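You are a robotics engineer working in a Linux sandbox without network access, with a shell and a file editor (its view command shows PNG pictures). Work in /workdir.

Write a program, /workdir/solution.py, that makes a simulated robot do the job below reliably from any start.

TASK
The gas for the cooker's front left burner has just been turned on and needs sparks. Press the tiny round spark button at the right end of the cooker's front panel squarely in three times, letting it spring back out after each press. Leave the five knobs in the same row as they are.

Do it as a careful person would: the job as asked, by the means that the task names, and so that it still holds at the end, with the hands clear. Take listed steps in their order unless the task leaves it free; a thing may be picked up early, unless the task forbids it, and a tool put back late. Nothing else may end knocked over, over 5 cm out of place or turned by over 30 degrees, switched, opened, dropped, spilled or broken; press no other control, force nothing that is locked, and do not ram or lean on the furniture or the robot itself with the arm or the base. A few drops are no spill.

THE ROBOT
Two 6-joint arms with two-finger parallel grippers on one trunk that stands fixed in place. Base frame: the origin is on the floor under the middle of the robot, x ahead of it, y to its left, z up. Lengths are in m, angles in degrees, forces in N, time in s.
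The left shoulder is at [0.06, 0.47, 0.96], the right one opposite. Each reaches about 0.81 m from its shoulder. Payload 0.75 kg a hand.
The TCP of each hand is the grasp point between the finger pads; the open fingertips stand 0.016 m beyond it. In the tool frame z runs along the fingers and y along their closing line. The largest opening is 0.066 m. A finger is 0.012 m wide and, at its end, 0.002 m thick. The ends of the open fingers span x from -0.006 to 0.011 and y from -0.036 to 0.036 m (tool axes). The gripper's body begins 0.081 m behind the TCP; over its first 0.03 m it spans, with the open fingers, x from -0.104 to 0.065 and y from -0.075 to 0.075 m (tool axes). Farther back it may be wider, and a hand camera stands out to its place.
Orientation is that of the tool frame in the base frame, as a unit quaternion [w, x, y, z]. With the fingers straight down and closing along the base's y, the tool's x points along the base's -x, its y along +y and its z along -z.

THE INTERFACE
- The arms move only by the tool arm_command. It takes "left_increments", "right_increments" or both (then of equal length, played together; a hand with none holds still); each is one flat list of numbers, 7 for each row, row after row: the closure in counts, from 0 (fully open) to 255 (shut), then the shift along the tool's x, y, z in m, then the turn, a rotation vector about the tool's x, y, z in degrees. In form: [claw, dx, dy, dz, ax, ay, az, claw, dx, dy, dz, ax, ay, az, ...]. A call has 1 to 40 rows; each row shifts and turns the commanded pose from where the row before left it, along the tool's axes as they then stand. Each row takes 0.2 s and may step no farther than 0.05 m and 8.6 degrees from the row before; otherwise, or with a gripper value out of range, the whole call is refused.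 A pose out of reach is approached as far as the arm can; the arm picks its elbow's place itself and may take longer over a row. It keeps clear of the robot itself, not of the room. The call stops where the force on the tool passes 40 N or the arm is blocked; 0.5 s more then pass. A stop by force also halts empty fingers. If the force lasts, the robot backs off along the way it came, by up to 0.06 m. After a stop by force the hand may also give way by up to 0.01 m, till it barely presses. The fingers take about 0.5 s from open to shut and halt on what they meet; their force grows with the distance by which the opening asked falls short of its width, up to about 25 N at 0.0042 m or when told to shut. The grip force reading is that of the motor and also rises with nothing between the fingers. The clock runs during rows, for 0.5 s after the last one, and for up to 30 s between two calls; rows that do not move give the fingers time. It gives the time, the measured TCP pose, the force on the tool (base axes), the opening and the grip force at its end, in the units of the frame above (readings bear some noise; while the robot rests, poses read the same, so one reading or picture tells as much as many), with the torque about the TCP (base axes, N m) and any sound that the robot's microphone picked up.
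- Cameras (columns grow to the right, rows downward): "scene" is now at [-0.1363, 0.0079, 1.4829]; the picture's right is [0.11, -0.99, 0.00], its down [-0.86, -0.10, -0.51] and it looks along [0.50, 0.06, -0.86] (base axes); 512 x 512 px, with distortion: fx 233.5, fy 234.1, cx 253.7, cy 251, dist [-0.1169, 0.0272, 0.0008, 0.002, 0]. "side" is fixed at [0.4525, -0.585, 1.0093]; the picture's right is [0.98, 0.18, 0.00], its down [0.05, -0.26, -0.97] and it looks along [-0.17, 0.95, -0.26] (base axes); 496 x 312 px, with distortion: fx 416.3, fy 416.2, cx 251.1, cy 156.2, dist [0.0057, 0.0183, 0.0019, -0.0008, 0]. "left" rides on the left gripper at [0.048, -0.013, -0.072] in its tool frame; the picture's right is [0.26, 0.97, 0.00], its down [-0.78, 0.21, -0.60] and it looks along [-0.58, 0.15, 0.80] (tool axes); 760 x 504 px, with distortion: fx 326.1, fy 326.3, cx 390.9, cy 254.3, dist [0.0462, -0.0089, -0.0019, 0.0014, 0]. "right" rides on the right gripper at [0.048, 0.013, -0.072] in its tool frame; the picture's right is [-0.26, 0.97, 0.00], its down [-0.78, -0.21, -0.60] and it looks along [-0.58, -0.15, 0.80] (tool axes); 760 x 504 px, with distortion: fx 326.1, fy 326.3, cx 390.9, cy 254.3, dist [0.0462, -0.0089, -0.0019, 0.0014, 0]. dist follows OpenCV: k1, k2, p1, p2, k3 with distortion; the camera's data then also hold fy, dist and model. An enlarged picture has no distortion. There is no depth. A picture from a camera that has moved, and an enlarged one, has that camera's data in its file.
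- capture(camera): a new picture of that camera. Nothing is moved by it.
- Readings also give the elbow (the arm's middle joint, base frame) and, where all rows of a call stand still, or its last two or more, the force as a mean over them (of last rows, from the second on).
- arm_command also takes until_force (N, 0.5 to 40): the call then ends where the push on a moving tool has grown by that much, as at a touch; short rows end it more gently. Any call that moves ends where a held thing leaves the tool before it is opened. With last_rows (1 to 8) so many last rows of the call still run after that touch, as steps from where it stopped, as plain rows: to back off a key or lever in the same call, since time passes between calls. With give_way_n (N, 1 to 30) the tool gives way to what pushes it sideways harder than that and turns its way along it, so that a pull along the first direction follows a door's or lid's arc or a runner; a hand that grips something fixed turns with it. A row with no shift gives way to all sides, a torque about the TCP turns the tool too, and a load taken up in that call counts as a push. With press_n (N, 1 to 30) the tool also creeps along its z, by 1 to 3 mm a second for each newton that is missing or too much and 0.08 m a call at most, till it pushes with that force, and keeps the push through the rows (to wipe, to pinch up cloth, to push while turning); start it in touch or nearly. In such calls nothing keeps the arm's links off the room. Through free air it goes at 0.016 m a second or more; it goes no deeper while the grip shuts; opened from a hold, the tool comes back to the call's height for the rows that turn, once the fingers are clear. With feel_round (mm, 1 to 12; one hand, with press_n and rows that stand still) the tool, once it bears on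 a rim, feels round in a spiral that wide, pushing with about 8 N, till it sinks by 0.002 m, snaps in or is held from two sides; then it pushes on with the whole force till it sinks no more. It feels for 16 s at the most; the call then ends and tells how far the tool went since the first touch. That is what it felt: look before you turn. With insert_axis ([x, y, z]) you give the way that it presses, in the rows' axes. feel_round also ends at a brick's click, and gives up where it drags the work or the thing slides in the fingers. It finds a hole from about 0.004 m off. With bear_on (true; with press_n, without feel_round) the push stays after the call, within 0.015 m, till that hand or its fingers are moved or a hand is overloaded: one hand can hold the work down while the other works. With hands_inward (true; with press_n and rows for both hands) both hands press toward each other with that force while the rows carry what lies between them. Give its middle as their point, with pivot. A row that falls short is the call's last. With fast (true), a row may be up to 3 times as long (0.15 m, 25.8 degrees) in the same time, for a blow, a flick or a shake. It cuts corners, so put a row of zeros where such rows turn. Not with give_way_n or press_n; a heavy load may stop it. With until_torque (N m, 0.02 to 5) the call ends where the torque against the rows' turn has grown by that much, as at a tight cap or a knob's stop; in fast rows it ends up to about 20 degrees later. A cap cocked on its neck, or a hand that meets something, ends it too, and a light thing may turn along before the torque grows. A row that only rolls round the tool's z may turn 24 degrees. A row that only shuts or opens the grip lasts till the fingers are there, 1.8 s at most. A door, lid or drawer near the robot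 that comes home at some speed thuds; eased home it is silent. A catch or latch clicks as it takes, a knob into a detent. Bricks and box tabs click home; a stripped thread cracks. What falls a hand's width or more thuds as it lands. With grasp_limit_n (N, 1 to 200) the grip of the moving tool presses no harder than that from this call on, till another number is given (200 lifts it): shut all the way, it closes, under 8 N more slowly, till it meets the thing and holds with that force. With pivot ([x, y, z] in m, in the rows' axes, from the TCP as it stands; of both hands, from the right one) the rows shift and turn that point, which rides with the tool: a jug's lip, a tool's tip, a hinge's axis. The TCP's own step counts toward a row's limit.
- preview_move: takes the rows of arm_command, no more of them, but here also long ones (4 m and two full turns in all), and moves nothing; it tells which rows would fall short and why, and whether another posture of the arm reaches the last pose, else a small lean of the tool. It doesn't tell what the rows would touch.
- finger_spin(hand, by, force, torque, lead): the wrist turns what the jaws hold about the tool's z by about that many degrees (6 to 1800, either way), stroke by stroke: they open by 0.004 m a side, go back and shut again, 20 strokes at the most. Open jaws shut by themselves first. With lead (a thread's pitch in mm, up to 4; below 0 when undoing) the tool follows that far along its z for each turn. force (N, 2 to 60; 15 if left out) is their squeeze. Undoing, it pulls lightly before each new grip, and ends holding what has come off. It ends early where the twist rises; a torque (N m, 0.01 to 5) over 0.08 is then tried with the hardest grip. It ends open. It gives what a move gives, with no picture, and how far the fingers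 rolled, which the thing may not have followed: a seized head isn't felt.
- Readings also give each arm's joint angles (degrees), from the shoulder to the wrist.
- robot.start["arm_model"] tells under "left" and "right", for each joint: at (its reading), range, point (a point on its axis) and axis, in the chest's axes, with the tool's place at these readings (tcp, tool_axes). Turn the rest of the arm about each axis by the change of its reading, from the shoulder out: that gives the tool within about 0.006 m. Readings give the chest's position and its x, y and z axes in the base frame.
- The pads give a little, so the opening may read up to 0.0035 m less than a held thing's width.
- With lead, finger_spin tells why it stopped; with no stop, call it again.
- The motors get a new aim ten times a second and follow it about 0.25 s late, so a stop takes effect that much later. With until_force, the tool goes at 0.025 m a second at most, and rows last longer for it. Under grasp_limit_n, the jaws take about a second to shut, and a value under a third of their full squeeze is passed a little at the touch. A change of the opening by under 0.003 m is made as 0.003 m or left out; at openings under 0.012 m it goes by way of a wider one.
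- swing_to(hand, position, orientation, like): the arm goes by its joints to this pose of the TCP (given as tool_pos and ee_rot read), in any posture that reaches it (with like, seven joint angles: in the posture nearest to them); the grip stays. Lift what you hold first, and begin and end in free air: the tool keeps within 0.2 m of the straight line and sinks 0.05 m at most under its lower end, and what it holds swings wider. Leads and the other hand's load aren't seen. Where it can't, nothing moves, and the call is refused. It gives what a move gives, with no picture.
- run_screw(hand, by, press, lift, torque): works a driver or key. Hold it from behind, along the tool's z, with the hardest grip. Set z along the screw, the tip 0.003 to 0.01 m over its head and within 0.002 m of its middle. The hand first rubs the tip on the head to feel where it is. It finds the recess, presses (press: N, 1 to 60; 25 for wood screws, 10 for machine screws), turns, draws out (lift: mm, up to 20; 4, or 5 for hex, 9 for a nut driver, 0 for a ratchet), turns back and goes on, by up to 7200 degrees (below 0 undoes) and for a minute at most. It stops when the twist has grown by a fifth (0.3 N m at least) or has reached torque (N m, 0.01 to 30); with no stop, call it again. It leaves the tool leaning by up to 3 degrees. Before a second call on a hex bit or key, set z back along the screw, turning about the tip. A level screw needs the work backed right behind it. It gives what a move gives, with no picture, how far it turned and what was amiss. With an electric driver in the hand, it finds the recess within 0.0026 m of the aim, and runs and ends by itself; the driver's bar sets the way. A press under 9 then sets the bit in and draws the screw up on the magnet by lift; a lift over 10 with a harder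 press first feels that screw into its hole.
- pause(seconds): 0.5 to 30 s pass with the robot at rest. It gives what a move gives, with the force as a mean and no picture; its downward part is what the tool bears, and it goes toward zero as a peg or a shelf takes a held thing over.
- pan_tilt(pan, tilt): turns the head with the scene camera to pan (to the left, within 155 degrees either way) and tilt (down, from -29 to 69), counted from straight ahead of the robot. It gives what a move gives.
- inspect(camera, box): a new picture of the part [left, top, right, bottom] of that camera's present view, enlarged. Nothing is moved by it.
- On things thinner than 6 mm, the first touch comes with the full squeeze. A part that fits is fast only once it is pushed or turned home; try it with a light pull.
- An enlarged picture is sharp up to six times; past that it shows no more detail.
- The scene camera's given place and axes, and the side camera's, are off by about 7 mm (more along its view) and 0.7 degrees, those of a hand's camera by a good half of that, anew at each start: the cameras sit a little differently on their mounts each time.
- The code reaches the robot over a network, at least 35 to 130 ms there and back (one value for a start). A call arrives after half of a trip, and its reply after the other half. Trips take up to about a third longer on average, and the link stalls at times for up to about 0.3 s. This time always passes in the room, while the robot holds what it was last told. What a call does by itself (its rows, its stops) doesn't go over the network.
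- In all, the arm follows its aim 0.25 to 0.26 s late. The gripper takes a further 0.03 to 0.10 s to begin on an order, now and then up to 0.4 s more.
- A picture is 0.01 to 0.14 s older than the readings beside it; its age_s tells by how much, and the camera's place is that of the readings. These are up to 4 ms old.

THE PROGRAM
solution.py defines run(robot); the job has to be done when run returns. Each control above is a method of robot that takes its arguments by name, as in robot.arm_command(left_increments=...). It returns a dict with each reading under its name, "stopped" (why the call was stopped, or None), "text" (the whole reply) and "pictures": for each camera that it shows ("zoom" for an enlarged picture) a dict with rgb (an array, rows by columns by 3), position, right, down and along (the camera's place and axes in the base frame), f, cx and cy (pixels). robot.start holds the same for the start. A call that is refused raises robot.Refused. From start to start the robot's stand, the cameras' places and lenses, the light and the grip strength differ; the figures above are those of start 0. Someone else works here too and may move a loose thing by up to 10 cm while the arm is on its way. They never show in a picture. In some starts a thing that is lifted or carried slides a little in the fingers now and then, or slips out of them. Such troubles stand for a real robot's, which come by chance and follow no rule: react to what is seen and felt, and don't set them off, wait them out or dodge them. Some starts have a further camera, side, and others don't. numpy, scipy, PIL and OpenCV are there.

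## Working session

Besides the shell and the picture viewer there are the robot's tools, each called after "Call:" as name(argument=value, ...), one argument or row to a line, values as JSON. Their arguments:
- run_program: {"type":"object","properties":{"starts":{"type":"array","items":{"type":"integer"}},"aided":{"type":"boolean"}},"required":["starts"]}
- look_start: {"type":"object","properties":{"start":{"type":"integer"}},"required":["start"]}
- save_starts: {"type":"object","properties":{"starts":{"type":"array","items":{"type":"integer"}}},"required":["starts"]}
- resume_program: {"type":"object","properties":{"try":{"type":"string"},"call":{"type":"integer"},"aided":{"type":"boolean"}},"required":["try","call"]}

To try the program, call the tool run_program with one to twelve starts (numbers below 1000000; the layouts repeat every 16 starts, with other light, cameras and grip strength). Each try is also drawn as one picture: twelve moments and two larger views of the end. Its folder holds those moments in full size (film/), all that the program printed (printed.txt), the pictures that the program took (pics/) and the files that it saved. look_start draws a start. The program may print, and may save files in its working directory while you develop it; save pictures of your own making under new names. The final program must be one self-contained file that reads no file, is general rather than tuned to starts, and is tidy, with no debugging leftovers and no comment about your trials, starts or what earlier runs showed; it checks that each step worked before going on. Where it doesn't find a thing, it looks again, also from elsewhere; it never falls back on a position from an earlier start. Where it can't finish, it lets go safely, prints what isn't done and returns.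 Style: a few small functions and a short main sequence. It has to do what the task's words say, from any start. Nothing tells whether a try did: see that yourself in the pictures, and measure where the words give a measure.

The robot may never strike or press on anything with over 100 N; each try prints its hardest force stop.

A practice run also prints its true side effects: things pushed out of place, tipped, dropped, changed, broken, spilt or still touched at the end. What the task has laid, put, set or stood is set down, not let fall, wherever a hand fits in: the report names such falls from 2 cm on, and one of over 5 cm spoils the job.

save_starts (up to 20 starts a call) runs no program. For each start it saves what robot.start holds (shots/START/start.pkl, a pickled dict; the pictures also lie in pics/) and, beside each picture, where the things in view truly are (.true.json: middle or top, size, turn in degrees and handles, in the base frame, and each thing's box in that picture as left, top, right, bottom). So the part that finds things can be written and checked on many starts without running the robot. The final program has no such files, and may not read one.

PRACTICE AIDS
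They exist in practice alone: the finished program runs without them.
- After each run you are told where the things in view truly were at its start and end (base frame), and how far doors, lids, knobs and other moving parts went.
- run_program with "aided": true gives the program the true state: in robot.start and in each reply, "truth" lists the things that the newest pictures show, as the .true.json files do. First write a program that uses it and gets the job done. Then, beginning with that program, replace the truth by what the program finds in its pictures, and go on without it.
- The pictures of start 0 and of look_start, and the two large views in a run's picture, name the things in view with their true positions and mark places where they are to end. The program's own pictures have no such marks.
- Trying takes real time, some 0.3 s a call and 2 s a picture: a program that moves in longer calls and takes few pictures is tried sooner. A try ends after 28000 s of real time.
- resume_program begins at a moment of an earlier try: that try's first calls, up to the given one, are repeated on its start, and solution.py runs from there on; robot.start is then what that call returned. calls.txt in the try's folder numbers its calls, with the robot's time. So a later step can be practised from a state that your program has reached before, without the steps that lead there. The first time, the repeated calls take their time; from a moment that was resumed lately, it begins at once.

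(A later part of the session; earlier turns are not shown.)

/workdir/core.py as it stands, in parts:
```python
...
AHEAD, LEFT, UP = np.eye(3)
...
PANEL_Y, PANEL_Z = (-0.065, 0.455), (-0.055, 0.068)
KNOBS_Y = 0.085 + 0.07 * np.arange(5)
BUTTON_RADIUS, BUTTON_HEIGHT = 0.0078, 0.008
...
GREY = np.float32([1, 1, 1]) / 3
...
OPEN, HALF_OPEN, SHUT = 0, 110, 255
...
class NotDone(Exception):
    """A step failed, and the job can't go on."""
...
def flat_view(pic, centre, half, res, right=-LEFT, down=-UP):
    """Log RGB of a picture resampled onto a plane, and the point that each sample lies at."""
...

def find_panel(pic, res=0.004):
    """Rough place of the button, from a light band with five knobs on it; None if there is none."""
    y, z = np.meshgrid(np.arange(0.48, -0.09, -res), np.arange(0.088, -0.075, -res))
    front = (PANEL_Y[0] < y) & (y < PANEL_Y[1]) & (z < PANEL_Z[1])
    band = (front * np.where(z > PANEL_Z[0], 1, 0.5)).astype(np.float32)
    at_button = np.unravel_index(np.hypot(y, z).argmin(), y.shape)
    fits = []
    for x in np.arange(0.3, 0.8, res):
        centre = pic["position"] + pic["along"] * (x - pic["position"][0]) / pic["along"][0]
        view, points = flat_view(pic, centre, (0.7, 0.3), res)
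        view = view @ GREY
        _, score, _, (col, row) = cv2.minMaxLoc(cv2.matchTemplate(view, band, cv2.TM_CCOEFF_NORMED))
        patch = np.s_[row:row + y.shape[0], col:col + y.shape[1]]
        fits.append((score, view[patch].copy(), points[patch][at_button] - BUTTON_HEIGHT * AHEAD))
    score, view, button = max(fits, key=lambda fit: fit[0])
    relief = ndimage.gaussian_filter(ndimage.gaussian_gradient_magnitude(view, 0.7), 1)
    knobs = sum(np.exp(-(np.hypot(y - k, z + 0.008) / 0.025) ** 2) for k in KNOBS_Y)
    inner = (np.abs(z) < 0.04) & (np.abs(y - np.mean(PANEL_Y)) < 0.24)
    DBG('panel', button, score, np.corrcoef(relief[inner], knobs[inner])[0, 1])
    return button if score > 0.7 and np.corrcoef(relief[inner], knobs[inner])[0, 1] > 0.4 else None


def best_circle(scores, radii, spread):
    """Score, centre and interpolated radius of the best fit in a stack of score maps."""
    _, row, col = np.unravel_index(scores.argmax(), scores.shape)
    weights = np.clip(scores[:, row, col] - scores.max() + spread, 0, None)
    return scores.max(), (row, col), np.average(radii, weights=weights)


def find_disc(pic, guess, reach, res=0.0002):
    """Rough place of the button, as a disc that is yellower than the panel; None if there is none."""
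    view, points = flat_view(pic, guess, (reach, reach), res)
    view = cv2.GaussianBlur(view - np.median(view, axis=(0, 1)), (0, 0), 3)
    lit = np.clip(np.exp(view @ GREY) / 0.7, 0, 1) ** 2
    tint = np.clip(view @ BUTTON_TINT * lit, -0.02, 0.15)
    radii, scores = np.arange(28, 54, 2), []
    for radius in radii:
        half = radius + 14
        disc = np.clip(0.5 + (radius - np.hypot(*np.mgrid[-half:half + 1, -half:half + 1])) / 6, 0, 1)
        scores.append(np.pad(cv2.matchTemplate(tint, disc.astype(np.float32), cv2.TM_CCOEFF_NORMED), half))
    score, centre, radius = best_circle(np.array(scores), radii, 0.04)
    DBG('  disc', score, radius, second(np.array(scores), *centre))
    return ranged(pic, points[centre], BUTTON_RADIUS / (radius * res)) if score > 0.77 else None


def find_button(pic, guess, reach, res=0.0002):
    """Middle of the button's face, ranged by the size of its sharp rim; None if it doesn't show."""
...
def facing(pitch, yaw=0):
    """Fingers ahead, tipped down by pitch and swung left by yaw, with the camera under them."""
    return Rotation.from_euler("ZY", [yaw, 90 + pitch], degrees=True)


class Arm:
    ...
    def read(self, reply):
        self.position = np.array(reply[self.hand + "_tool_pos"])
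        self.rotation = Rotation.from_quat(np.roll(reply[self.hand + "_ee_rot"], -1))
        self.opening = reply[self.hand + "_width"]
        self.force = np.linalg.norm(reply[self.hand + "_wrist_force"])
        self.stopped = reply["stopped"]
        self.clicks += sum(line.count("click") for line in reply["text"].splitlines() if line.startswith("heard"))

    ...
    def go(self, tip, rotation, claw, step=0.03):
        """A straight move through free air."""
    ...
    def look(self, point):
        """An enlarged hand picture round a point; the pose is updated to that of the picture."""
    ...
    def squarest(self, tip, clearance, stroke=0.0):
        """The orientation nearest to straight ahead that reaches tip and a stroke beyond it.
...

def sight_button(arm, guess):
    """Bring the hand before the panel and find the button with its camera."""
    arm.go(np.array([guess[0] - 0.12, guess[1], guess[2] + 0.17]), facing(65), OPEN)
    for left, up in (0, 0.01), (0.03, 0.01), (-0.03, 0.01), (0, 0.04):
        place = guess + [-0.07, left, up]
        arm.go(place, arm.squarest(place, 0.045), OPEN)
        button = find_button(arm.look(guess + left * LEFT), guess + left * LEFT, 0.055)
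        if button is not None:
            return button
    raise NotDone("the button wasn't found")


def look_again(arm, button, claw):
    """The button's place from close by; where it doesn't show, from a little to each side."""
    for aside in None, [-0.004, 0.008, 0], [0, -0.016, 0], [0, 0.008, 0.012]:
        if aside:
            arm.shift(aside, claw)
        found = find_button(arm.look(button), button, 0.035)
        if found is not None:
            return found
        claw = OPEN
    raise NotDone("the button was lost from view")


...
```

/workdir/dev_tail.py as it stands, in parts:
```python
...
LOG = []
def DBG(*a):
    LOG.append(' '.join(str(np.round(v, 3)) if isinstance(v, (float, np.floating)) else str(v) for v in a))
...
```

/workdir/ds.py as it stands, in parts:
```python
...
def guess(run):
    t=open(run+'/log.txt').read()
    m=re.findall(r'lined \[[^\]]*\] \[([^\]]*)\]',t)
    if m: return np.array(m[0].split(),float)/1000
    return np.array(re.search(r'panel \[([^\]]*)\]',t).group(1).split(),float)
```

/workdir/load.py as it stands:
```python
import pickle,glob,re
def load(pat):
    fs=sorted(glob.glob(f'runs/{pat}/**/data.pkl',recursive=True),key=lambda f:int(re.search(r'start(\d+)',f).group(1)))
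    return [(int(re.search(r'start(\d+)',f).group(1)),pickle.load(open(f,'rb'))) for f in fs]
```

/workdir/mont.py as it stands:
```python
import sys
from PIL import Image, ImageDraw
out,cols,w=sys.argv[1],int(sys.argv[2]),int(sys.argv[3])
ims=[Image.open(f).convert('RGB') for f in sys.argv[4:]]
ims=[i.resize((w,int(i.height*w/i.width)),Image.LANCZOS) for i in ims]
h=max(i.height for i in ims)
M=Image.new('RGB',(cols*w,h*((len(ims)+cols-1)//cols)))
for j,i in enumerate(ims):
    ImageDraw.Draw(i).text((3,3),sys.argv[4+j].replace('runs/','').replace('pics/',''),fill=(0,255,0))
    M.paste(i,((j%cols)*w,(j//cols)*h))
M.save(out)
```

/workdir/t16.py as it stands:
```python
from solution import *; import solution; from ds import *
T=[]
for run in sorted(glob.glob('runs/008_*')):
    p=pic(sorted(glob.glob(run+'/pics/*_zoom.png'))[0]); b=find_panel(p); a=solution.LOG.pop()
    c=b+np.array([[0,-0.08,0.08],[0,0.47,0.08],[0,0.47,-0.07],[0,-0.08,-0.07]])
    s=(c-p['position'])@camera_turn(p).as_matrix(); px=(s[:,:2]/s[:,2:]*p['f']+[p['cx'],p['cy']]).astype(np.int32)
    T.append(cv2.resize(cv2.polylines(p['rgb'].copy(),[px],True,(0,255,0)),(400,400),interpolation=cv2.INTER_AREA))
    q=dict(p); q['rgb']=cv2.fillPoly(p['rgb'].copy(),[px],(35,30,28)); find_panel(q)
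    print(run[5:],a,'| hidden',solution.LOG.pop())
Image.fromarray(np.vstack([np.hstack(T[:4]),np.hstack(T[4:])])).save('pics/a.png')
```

View /workdir/pics/a.png

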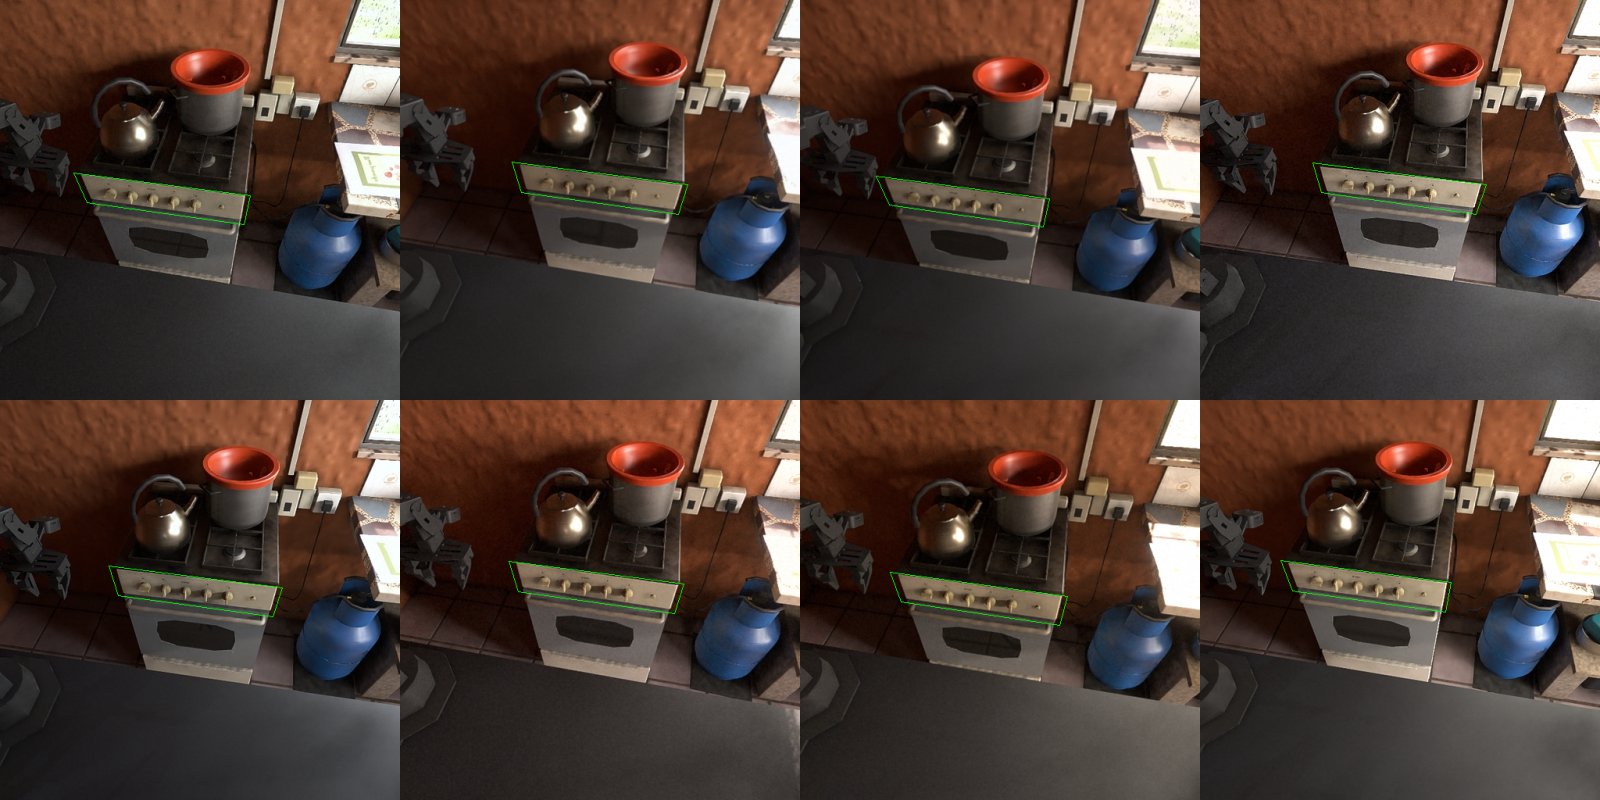

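```bash
cd /workdir && python - <<'E'
s=open('core.py').read()
a=s.index('def find_panel'); b=s.index('def best_circle')
s=s[:a]+'''def match(view, pattern):
    return cv2.matchTemplate(view, pattern.astype(np.float32), cv2.TM_CCOEFF_NORMED)


def find_panel(pic, res=0.004):
    """Rough place of the button, from a light band with five knobs on it; None if there is none."""
    y, z = np.meshgrid(np.arange(0.48, -0.09, -res), np.arange(0.088, -0.075, -res))
    band = ((PANEL_Y[0] < y) & (y < PANEL_Y[1]) & (z < PANEL_Z[1])) * np.where(z > PANEL_Z[0], 1, 0.5)
    knobs = sum(np.exp(-(np.hypot(y - k, z + 0.008) / 0.025) ** 2) for k in KNOBS_Y)
    inner = np.s_[12:-9, 12:-12]
    button_row, button_col = np.unravel_index(np.hypot(y, z).argmin(), y.shape)
    fits = []
    for x in np.arange(0.3, 0.8, res):
        centre = pic["position"] + pic["along"] * (x - pic["position"][0]) / pic["along"][0]
        view, points = flat_view(pic, centre, (0.7, 0.3), res)
        relief = ndimage.gaussian_filter(ndimage.gaussian_gradient_magnitude(view @ GREY, 0.7), 1)
        scores = match(view @ GREY, band) * (match(relief[inner], knobs[inner]) > 0.4)
        _, score, _, (col, row) = cv2.minMaxLoc(scores)
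        fits.append((score, points[row + button_row, col + button_col] - BUTTON_HEIGHT * AHEAD))
    score, button = max(fits, key=lambda fit: fit[0])
    DBG('panel', button, score, 0)
    return button if score > 0.65 else None


'''+s[b:]
s=s.replace("np.pad(cv2.matchTemplate(tint, disc.astype(np.float32), cv2.TM_CCOEFF_NORMED), half)","np.pad(match(tint, disc), half)")
open('core.py','w').write(s)
E
cat core.py dev_tail.py > solution.py; time python t16.py; python - <<'E'
from solution import *; import solution
from load import *
for i,d in load('003_*'):
    b=find_panel(d['scene']['pictures']['zoom']); print(i,solution.LOG.pop(),d['b'])
E
cat > solution.py <<'E'
import numpy as np
def run(robot):
    p = robot.capture(camera="side")["pictures"]["side"]
    b = [t for t in robot.start["truth"] if t["name"] == "spark button"][0]
    s = np.array([p["right"], p["down"], p["along"]]) @ (np.array(b["centre"]) - p["position"])
    u, v = (s[:2] / s[2] * p["f"] + [p["cx"], p["cy"]]).astype(int).tolist()
    robot.inspect(camera="side", box=[u - 42, v - 27, u + 42, v + 27])
    robot.inspect(camera="right", box=[230, 130, 500, 310])
    robot.inspect(camera="left", box=[280, 130, 550, 310])
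    print(b["now"])
E
```

```text
008_start10 panel [0.468 0.043 0.721] 0.913 0 | hidden panel [0.78  0.325 0.36 ] 0.705 0
008_start11 panel [ 0.52  -0.066  0.728] 0.86 0 | hidden panel [0.768 0.102 0.467] 0.652 0
008_start12 panel [0.472 0.044 0.7  ] 0.882 0 | hidden panel [0.756 0.302 0.364] 0.636 0
008_start13 panel [ 0.528 -0.061  0.72 ] 0.788 0 | hidden panel [0.784 0.112 0.453] 0.527 0
008_start14 panel [ 0.52  -0.052  0.714] 0.8 0 | hidden panel [0.724 0.092 0.496] 0.646 0
008_start15 panel [ 0.524 -0.053  0.727] 0.845 0 | hidden panel [0.788 0.126 0.453] 0.609 0
008_start17 panel [ 0.476 -0.005  0.717] 0.894 0 | hidden panel [0.772 0.231 0.379] 0.704 0
008_start8 panel [0.52  0.045 0.724] 0.884 0 | hidden panel [0.788 0.273 0.444] 0.632 0
2 panel [0.464 0.044 0.719] 0.887 0 [0.475 0.042 0.715]
3 panel [ 0.532 -0.056  0.706] 0.846 0 [ 0.525 -0.058  0.715]
4 panel [0.52  0.048 0.724] 0.863 0 [0.525 0.042 0.715]
5 panel [ 0.48  -0.012  0.713] 0.882 0 [ 0.475 -0.008  0.715]
6 panel [0.468 0.033 0.72 ] 0.748 0 [0.475 0.042 0.715]
7 panel [ 0.52  -0.069  0.71 ] 0.862 0 [ 0.525 -0.058  0.715]
8 panel [0.54  0.041 0.704] 0.769 0 [0.525 0.042 0.715]
9 panel [0.452 0.003 0.734] 0.779 0 [ 0.475 -0.008  0.715]
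10 panel [0.476 0.043 0.71 ] 0.796 0 [0.475 0.042 0.715]
11 panel [ 0.516 -0.069  0.728] 0.854 0 [ 0.525 -0.058  0.715]
12 panel [0.476 0.04  0.692] 0.781 0 [0.475 0.042 0.715]
13 panel [ 0.524 -0.061  0.72 ] 0.768 0 [ 0.525 -0.058  0.715]
real	0m18.187s
user	0m14.624s
sys	0m3.766s
```

Call:
resume_program(
  try="008_start13",
  call=28,
  aided=true,
)

```text
start 13: the program ran to its end; ended at 30 s after 4 calls; force stops 0; side effects: cooker spark is still touched; picture: runs/009_start13/film.png
truly, at the start (base frame, m): spark button middle [0.529, -0.058, 0.715], slid to -0.0 (shut 0.0, open 0.004); printed tea towel middle [0.664, -0.55, 0.831], its own corners [[0.564, -0.708, 0.831], [0.572, -0.707, 0.833], [0.547, -0.41, 0.833], [0.547, -0.411, 0.831]], 52% lying open; right front burner knob middle [0.523, 0.027, 0.715], turned to 0.0 degrees (shut 0.0, open 160.0); right back burner knob middle [0.523, 0.097, 0.715], turned to 0.0 degrees (shut 0.0, open 160.0); oven knob middle [0.523, 0.167, 0.715], turned to 0.0 degrees (shut 0.0, open 190.0); left back burner knob middle [0.523, 0.237, 0.715], turned to 0.0 degrees (shut 0.0, open 160.0); left front burner knob middle [0.523, 0.307, 0.715], turned to 90.0 degrees (shut 0.0, open 160.0); kettle lid middle [0.66, 0.262, 0.955], turned 0.0 degrees; kettle middle [0.669, 0.249, 0.94], turned 125.0 degrees
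truly, at the end (base frame, m): spark button middle [0.533, -0.058, 0.715], slid to 0.0039 (shut 0.0, open 0.004); right front burner knob middle [0.523, 0.027, 0.715], turned to 0.0 degrees (shut 0.0, open 160.0); right back burner knob middle [0.523, 0.097, 0.715], turned to 0.0 degrees (shut 0.0, open 160.0); oven knob middle [0.523, 0.167, 0.715], turned to 0.0 degrees (shut 0.0, open 190.0); left back burner knob middle [0.523, 0.237, 0.715], turned to 0.0 degrees (shut 0.0, open 160.0); oven door middle [0.539, 0.137, 0.444], turned to 0.0 degrees (shut 0.0, open 88.0); left front burner knob middle [0.523, 0.307, 0.715], turned to 90.0 degrees (shut 0.0, open 160.0); pasta pot middle [0.835, 0.032, 0.908], turned 135.0 degrees; kettle middle [0.669, 0.249, 0.94], turned 125.0 degrees; kettle lid middle [0.66, 0.262, 0.955], turned 0.0 degrees; colander middle [0.835, 0.032, 0.965], turned 0.0 degrees
truly, parts that move: spark button slides from 0 (shut) to 4 (open) mm: -0 at the start, -0 to 3.9 on the way, 3.9 at the end; right front burner knob turns from 0 (shut) to 160 (open) degrees: 0 at the start, 0 to 0 on the way, 0 at the end; right back burner knob turns from 0 (shut) to 160 (open) degrees: 0 at the start, 0 to 0 on the way, 0 at the end; oven knob turns from 0 (shut) to 190 (open) degrees: 0 at the start, 0 to 0 on the way, 0 at the end; left back burner knob turns from 0 (shut) to 160 (open) degrees: 0 at the start, 0 to 0 on the way, 0 at the end; left front burner knob turns from 0 (shut) to 160 (open) degrees: 90 at the start, 90 to 90 on the way, 90 at the end; oven door turns from 0 (shut) to 88 (open) degrees: 0 at the start, 0 to 0 on the way, 0 at the end
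0.0037
```

```bash
cd /workdir && ls runs/009_start13/pics; python mont.py pics/a.png 2 700 $(ls runs/009_start13/pics/*_zoom.png | tail -3 | head -2)
```

```text
035_side.json
035_side.png
036_zoom.json
036_zoom.png
037_zoom.json
037_zoom.png
038_zoom.json
038_zoom.png
```

View /workdir/pics/a.png

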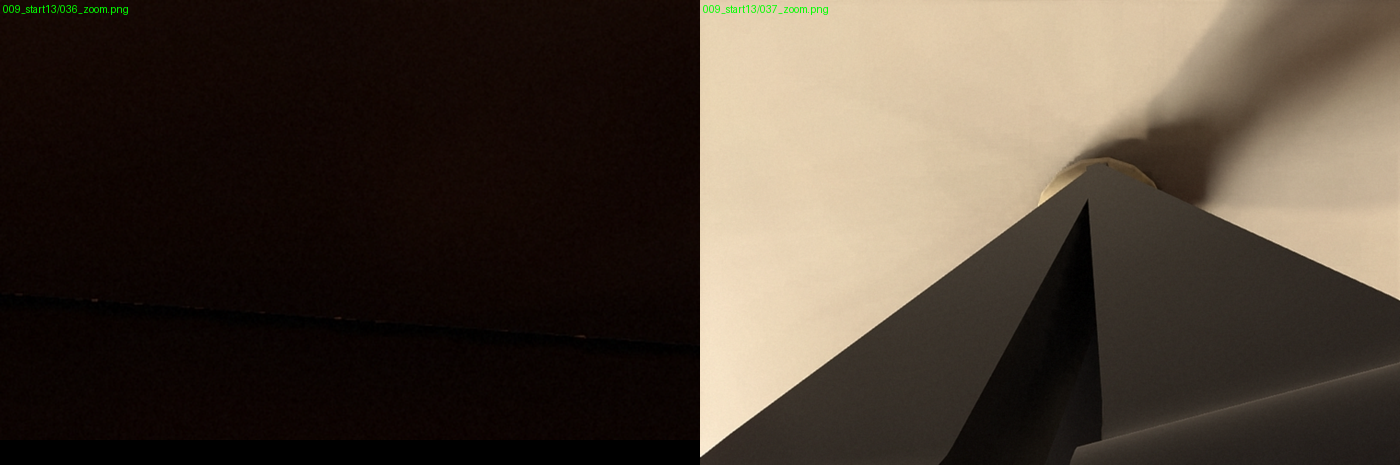

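```bash
cd /workdir && python - <<'E'
s=open('core.py').read()
s=s.replace("np.arange(0.3, 0.8, res)","np.arange(0.34, 0.68, res)").replace("knobs[inner]) > 0.4)","knobs[inner]) > 0.45)").replace("return button if score > 0.65","return button if score > 0.68")
a=s.index('def sight_button'); b=s.index('def look_again')
s=s[:a]+'''def sight_button(arm, guess):
    """Bring the hand before the panel and find the button with its camera."""
    places = guess + np.array([[-0.07, 0, 0.01], [-0.07, 0.025, 0.01], [-0.07, -0.025, 0.01], [-0.07, 0, 0.04]])
    rotations = [arm.squarest(place, 0.045) for place in places]
    arm.go(guess + [-0.12, 0, 0.17], facing(65), OPEN)
    for place, rotation in zip(places, rotations):
        arm.go(place, rotation, OPEN)
        ahead = np.array([guess[0], place[1], guess[2]])
        button = find_button(arm.look(ahead), ahead, 0.06)
        if button is not None:
            return button
    raise NotDone("the button wasn't found")


'''+s[b:]
open('core.py','w').write(s)
E
cat core.py dev_tail.py > solution.py; python t16.py; sed -n '/^# Moving/,$p' core.py
```

```text
008_start10 panel [0.468 0.043 0.721] 0.913 0 | hidden panel [0.62  0.189 0.545] 0.682 0
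008_start11 panel [ 0.52  -0.066  0.728] 0.86 0 | hidden panel [0.648 0.028 0.593] 0.591 0
008_start12 panel [0.472 0.044 0.7  ] 0.882 0 | hidden panel [0.436 0.034 0.744] 0.613 0
008_start13 panel [ 0.528 -0.061  0.72 ] 0.788 0 | hidden panel [0.652 0.033 0.594] 0.483 0
008_start14 panel [ 0.52  -0.052  0.714] 0.8 0 | hidden panel [0.652 0.047 0.575] 0.624 0
008_start15 panel [ 0.524 -0.053  0.727] 0.845 0 | hidden panel [0.644 0.041 0.606] 0.583 0
008_start17 panel [ 0.476 -0.005  0.717] 0.894 0 | hidden panel [0.64  0.132 0.531] 0.683 0
008_start8 panel [0.52  0.045 0.724] 0.884 0 | hidden panel [0.636 0.15  0.604] 0.536 0
# Moving

def facing(pitch, yaw=0):
    """Fingers ahead, tipped down by pitch and swung left by yaw, with the camera under them."""
    return Rotation.from_euler("ZY", [yaw, 90 + pitch], degrees=True)


class Arm:
    """One arm: its latest readings, and moves of its fingertip."""

    def __init__(self, robot, hand):
        self.robot, self.hand = robot, hand
        self.tip_offset = FINGER_CORNER + CORNER_TO_TIP
        self.clicks = 0
        self.read(robot.start)
        self.camera = robot.start["pictures"][hand]
        self.mount = self.rotation.inv().apply(self.camera["position"] - self.position)
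        self.mount_turn = self.rotation.inv() * camera_turn(self.camera)

    @property
    def tip(self):
        return self.position + self.rotation.apply(self.tip_offset)

    def read(self, reply):
        self.position = np.array(reply[self.hand + "_tool_pos"])
        self.rotation = Rotation.from_quat(np.roll(reply[self.hand + "_ee_rot"], -1))
        self.opening = reply[self.hand + "_width"]
        self.force = np.linalg.norm(reply[self.hand + "_wrist_force"])
        self.stopped = reply["stopped"]
        self.clicks += sum(line.count("click") for line in reply["text"].splitlines() if line.startswith("heard"))

    def command(self, rows):
        self.read(self.robot.arm_command(**{self.hand + "_increments": [float(v) for row in rows for v in row]}))

    def shift(self, by, claw):
        """A short step, given in the base's axes."""
        self.command([[claw, *self.rotation.inv().apply(by), 0, 0, 0]])

    def go(self, tip, rotation, claw, step=0.03):
        """A straight move through free air."""
        way = tip - rotation.apply(self.tip_offset) - self.position
        turn = (self.rotation.inv() * rotation).as_rotvec(degrees=True)
        n = 1 + int(max(np.linalg.norm(way) / step, np.linalg.norm(turn) / 6))
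        axes = [self.rotation * Rotation.from_rotvec(turn * i / n, degrees=True) for i in range(n)]
        self.command([[claw, *now.inv().apply(way / n), *turn / n] for now in axes])
        if self.stopped:
            raise NotDone(f"the {self.hand} arm was stopped on its way ({self.stopped})")

    def look(self, point):
        """An enlarged hand picture round a point; the pose is updated to that of the picture."""
        seen = self.mount_turn.inv().apply(self.rotation.inv().apply(point - self.position) - self.mount)
        pixel = seen[:2] / seen[2] * self.camera["f"] + [self.camera["cx"], self.camera["cy"]]
        half = np.array([150, 100])
        pixel = np.clip(pixel, half, self.camera["rgb"].shape[1::-1] - half).astype(int)
        pic = self.robot.inspect(camera=self.hand, box=np.r_[pixel - half, pixel + half].tolist())["pictures"]["zoom"]
        self.rotation = camera_turn(pic) * self.mount_turn.inv()
        self.position = pic["position"] - self.rotation.apply(self.mount)
        return pic

    def squarest(self, tip, clearance, stroke=0.0):
        """The orientation nearest to straight ahead that reaches tip and a stroke beyond it.

        The shoulder's range and the edge of the robot's stand keep the hand from lying quite level.
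        """
        model = self.robot.start["arm_model"][self.hand]
        shoulder, elbow, wrist = np.array(model["point"])[[1, 3, 5]]
        upper, fore, hand = np.linalg.norm([elbow - shoulder, wrist - elbow, model["tcp"] - wrist], axis=1)
        lowest = np.degrees(np.arcsin((elbow - shoulder)[2] / upper)) + model["at"][1] - model["range"][1][1]
        options = [facing(pitch, -SIDE[self.hand] * yaw) for pitch in range(6, 76) for yaw in range(0, 13, 2)]
        for rotation in sorted(options, key=lambda option: -option.apply(UP)[0]):
            wrist_at = tip - rotation.apply(self.tip_offset + hand * UP)
            span = wrist_at + stroke * AHEAD - shoulder - self.robot.start["chest position"]
            length = np.linalg.norm(span)
            if wrist_at[0] < STAND_EDGE + clearance or length > 0.97 * (upper + fore):
                continue
            bend = np.arccos((upper ** 2 + length ** 2 - fore ** 2) / (2 * upper * length))
            if np.degrees(np.arcsin(span[2] / length) + bend) > lowest + 2:
                return rotation
        raise NotDone(f"the {self.hand} arm can't reach the button")


# Steps

def park(arm):
    """Hand back and up, then out to its own side, clear of the cooker and of the head's view."""
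    arm.go(np.array([0.31, arm.tip[1], 0.93]), facing(80), OPEN, 0.045)
    arm.go(np.array([0.27, 0.42 * SIDE[arm.hand], 0.96]), facing(90), OPEN, 0.045)


def locate_panel(robot):
    """Turn the head until it sees the panel; gives the button's rough place."""
    scene = robot.start["pictures"]["scene"]
    middle = scene["rgb"].shape[0] // 2
    half = min(int(0.6 * scene["f"]), middle)
    for pan, tilt in (10, 50), (25, 45), (-10, 45), (10, 35), (10, 62):
        robot.pan_tilt(pan=pan, tilt=tilt)
        reply = robot.inspect(camera="scene", box=[middle - half, middle - half, middle + half, middle + half])
        button = find_panel(reply["pictures"]["zoom"])
        if button is not None:
            return button
    raise NotDone("the cooker's panel wasn't found")


def sight_button(arm, guess):
    """Bring the hand before the panel and find the button with its camera."""
    places = guess + np.array([[-0.07, 0, 0.01], [-0.07, 0.025, 0.01], [-0.07, -0.025, 0.01], [-0.07, 0, 0.04]])
    rotations = [arm.squarest(place, 0.045) for place in places]
    arm.go(guess + [-0.12, 0, 0.17], facing(65), OPEN)
    for place, rotation in zip(places, rotations):
        arm.go(place, rotation, OPEN)
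        ahead = np.array([guess[0], place[1], guess[2]])
        button = find_button(arm.look(ahead), ahead, 0.06)
        if button is not None:
            return button
    raise NotDone("the button wasn't found")


def look_again(arm, button, claw):
    """The button's place from close by; where it doesn't show, from a little to each side."""
    for aside in None, [-0.004, 0.008, 0], [0, -0.016, 0], [0, 0.008, 0.012]:
        if aside:
            arm.shift(aside, claw)
        found = find_button(arm.look(button), button, 0.035)
        if found is not None:
            return found
        claw = OPEN
    raise NotDone("the button was lost from view")


def measure_fingertip(arm, button):
    """Hold the parted fingers before the bare panel above the button and measure their ends."""
    for left, up in (0.004, 0.028), (0.004, 0.028), (0.012, 0.032), (0, 0.022):
        place = button + [-0.04, left, up]
        arm.go(place, arm.squarest(place, 0.035), HALF_OPEN, 0.015)
        tip_offset = find_fingertip(arm.look(arm.tip), arm)
        button = look_again(arm, button, HALF_OPEN)
        if tip_offset is not None:
            arm.tip_offset = tip_offset
            return button
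    raise NotDone("the fingertips weren't found in the hand's picture")


def back_off(arm, button, claw):
    """Draw the fingertip away from the button, to the run-up's start above its axis."""
    for _ in range(8):
        back, _, up = button + RUN_UP - arm.tip
        if back > -0.005 and up < 0.006:
            return
        arm.shift([np.clip(back, -0.03, 0), 0, np.clip(up, 0, 0.02)], claw)
    raise NotDone("the finger didn't come away from the button")


def creep(arm, button, forward, claw):
    """One step along the button's axis that also draws the fingertip toward that axis.

    The shoulder sticks when it reverses, so the step rises no more than it can with that joint at rest.
    """
    _, left, up = 0.7 * (button - arm.tip)
    arm.shift([forward, np.clip(left, -0.004, 0.004), np.clip(up, -0.008, 0.6 * forward)], claw)


def astray(arm, button):
    """How far the fingertip is from the button's axis."""
    return np.linalg.norm((button - arm.tip)[1:])


def line_up(arm, button, gap=0.012):
    """Come down onto the button's axis just before it, and confirm that with a fresh picture."""
    for _ in range(4):
        back_off(arm, button, HALF_OPEN)
        for _ in range(12):
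            spare = (button - arm.tip)[0] - gap
            if spare < 0.003 and astray(arm, button) < 0.002:
                break
            creep(arm, button, np.clip(spare, 0, 0.003), HALF_OPEN)
        button = look_again(arm, button, HALF_OPEN)
        DBG('lined', (button - arm.tip) * 1000, button * 1000)
        if astray(arm, button) < 0.003 and (button - arm.tip)[0] > gap / 2:
            return button
    raise NotDone("the fingertip wouldn't settle before the button")


def press(arm, button):
    """Push in until the button clicks and is home, then draw back to let it spring out."""
    before = arm.clicks
    for _ in range(22):
        depth = (arm.tip - button)[0]
        creep(arm, button, 0.003 if depth < -0.005 else 0.002, SHUT)
        if arm.stopped or arm.force > FORCE_LIMIT:
            break
        if arm.clicks > before:
            arm.shift(0.0035 * AHEAD, SHUT)
            break
        if depth > 0.008 or astray(arm, button) > 0.0045:
            break
    back_off(arm, button, SHUT)


def withdraw(arm):
    """Back and up from the panel, tipping the hand so that the forearm stays off the stand."""
    if arm.tip[2] < 0.85:
        arm.go(arm.tip + [-0.09, 0, 0.16], facing(65), SHUT)
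    park(arm)


def run(robot):
    arms = [Arm(robot, hand) for hand in SIDE]
    arm = None
    try:
        for each in arms:
            park(each)
        button = locate_panel(robot)
        arm = arms[0] if button[1] > 0.015 else arms[1]
        button = sight_button(arm, button)
        button = measure_fingertip(arm, button)
        arm.go(button + RUN_UP, arm.squarest(button - 0.02 * AHEAD, 0.025, stroke=0.024), HALF_OPEN, 0.01)
        button = look_again(arm, button, HALF_OPEN)
        for _ in range(PRESSES + 4):
            button = line_up(arm, button)
            press(arm, button)
            if arm.clicks >= PRESSES:
                break
        else:
            raise NotDone("the button didn't click")
        print(f"Pressed the spark button {arm.clicks} times.")
    except (NotDone, robot.Refused) as trouble:
        print(f"Not done: {trouble}; {arm.clicks if arm else 0} of {PRESSES} presses were made.")
    try:
        if arm:
            withdraw(arm)
    except (NotDone, robot.Refused) as trouble:
        print(f"The hand isn't back at its side: {trouble}.")
```

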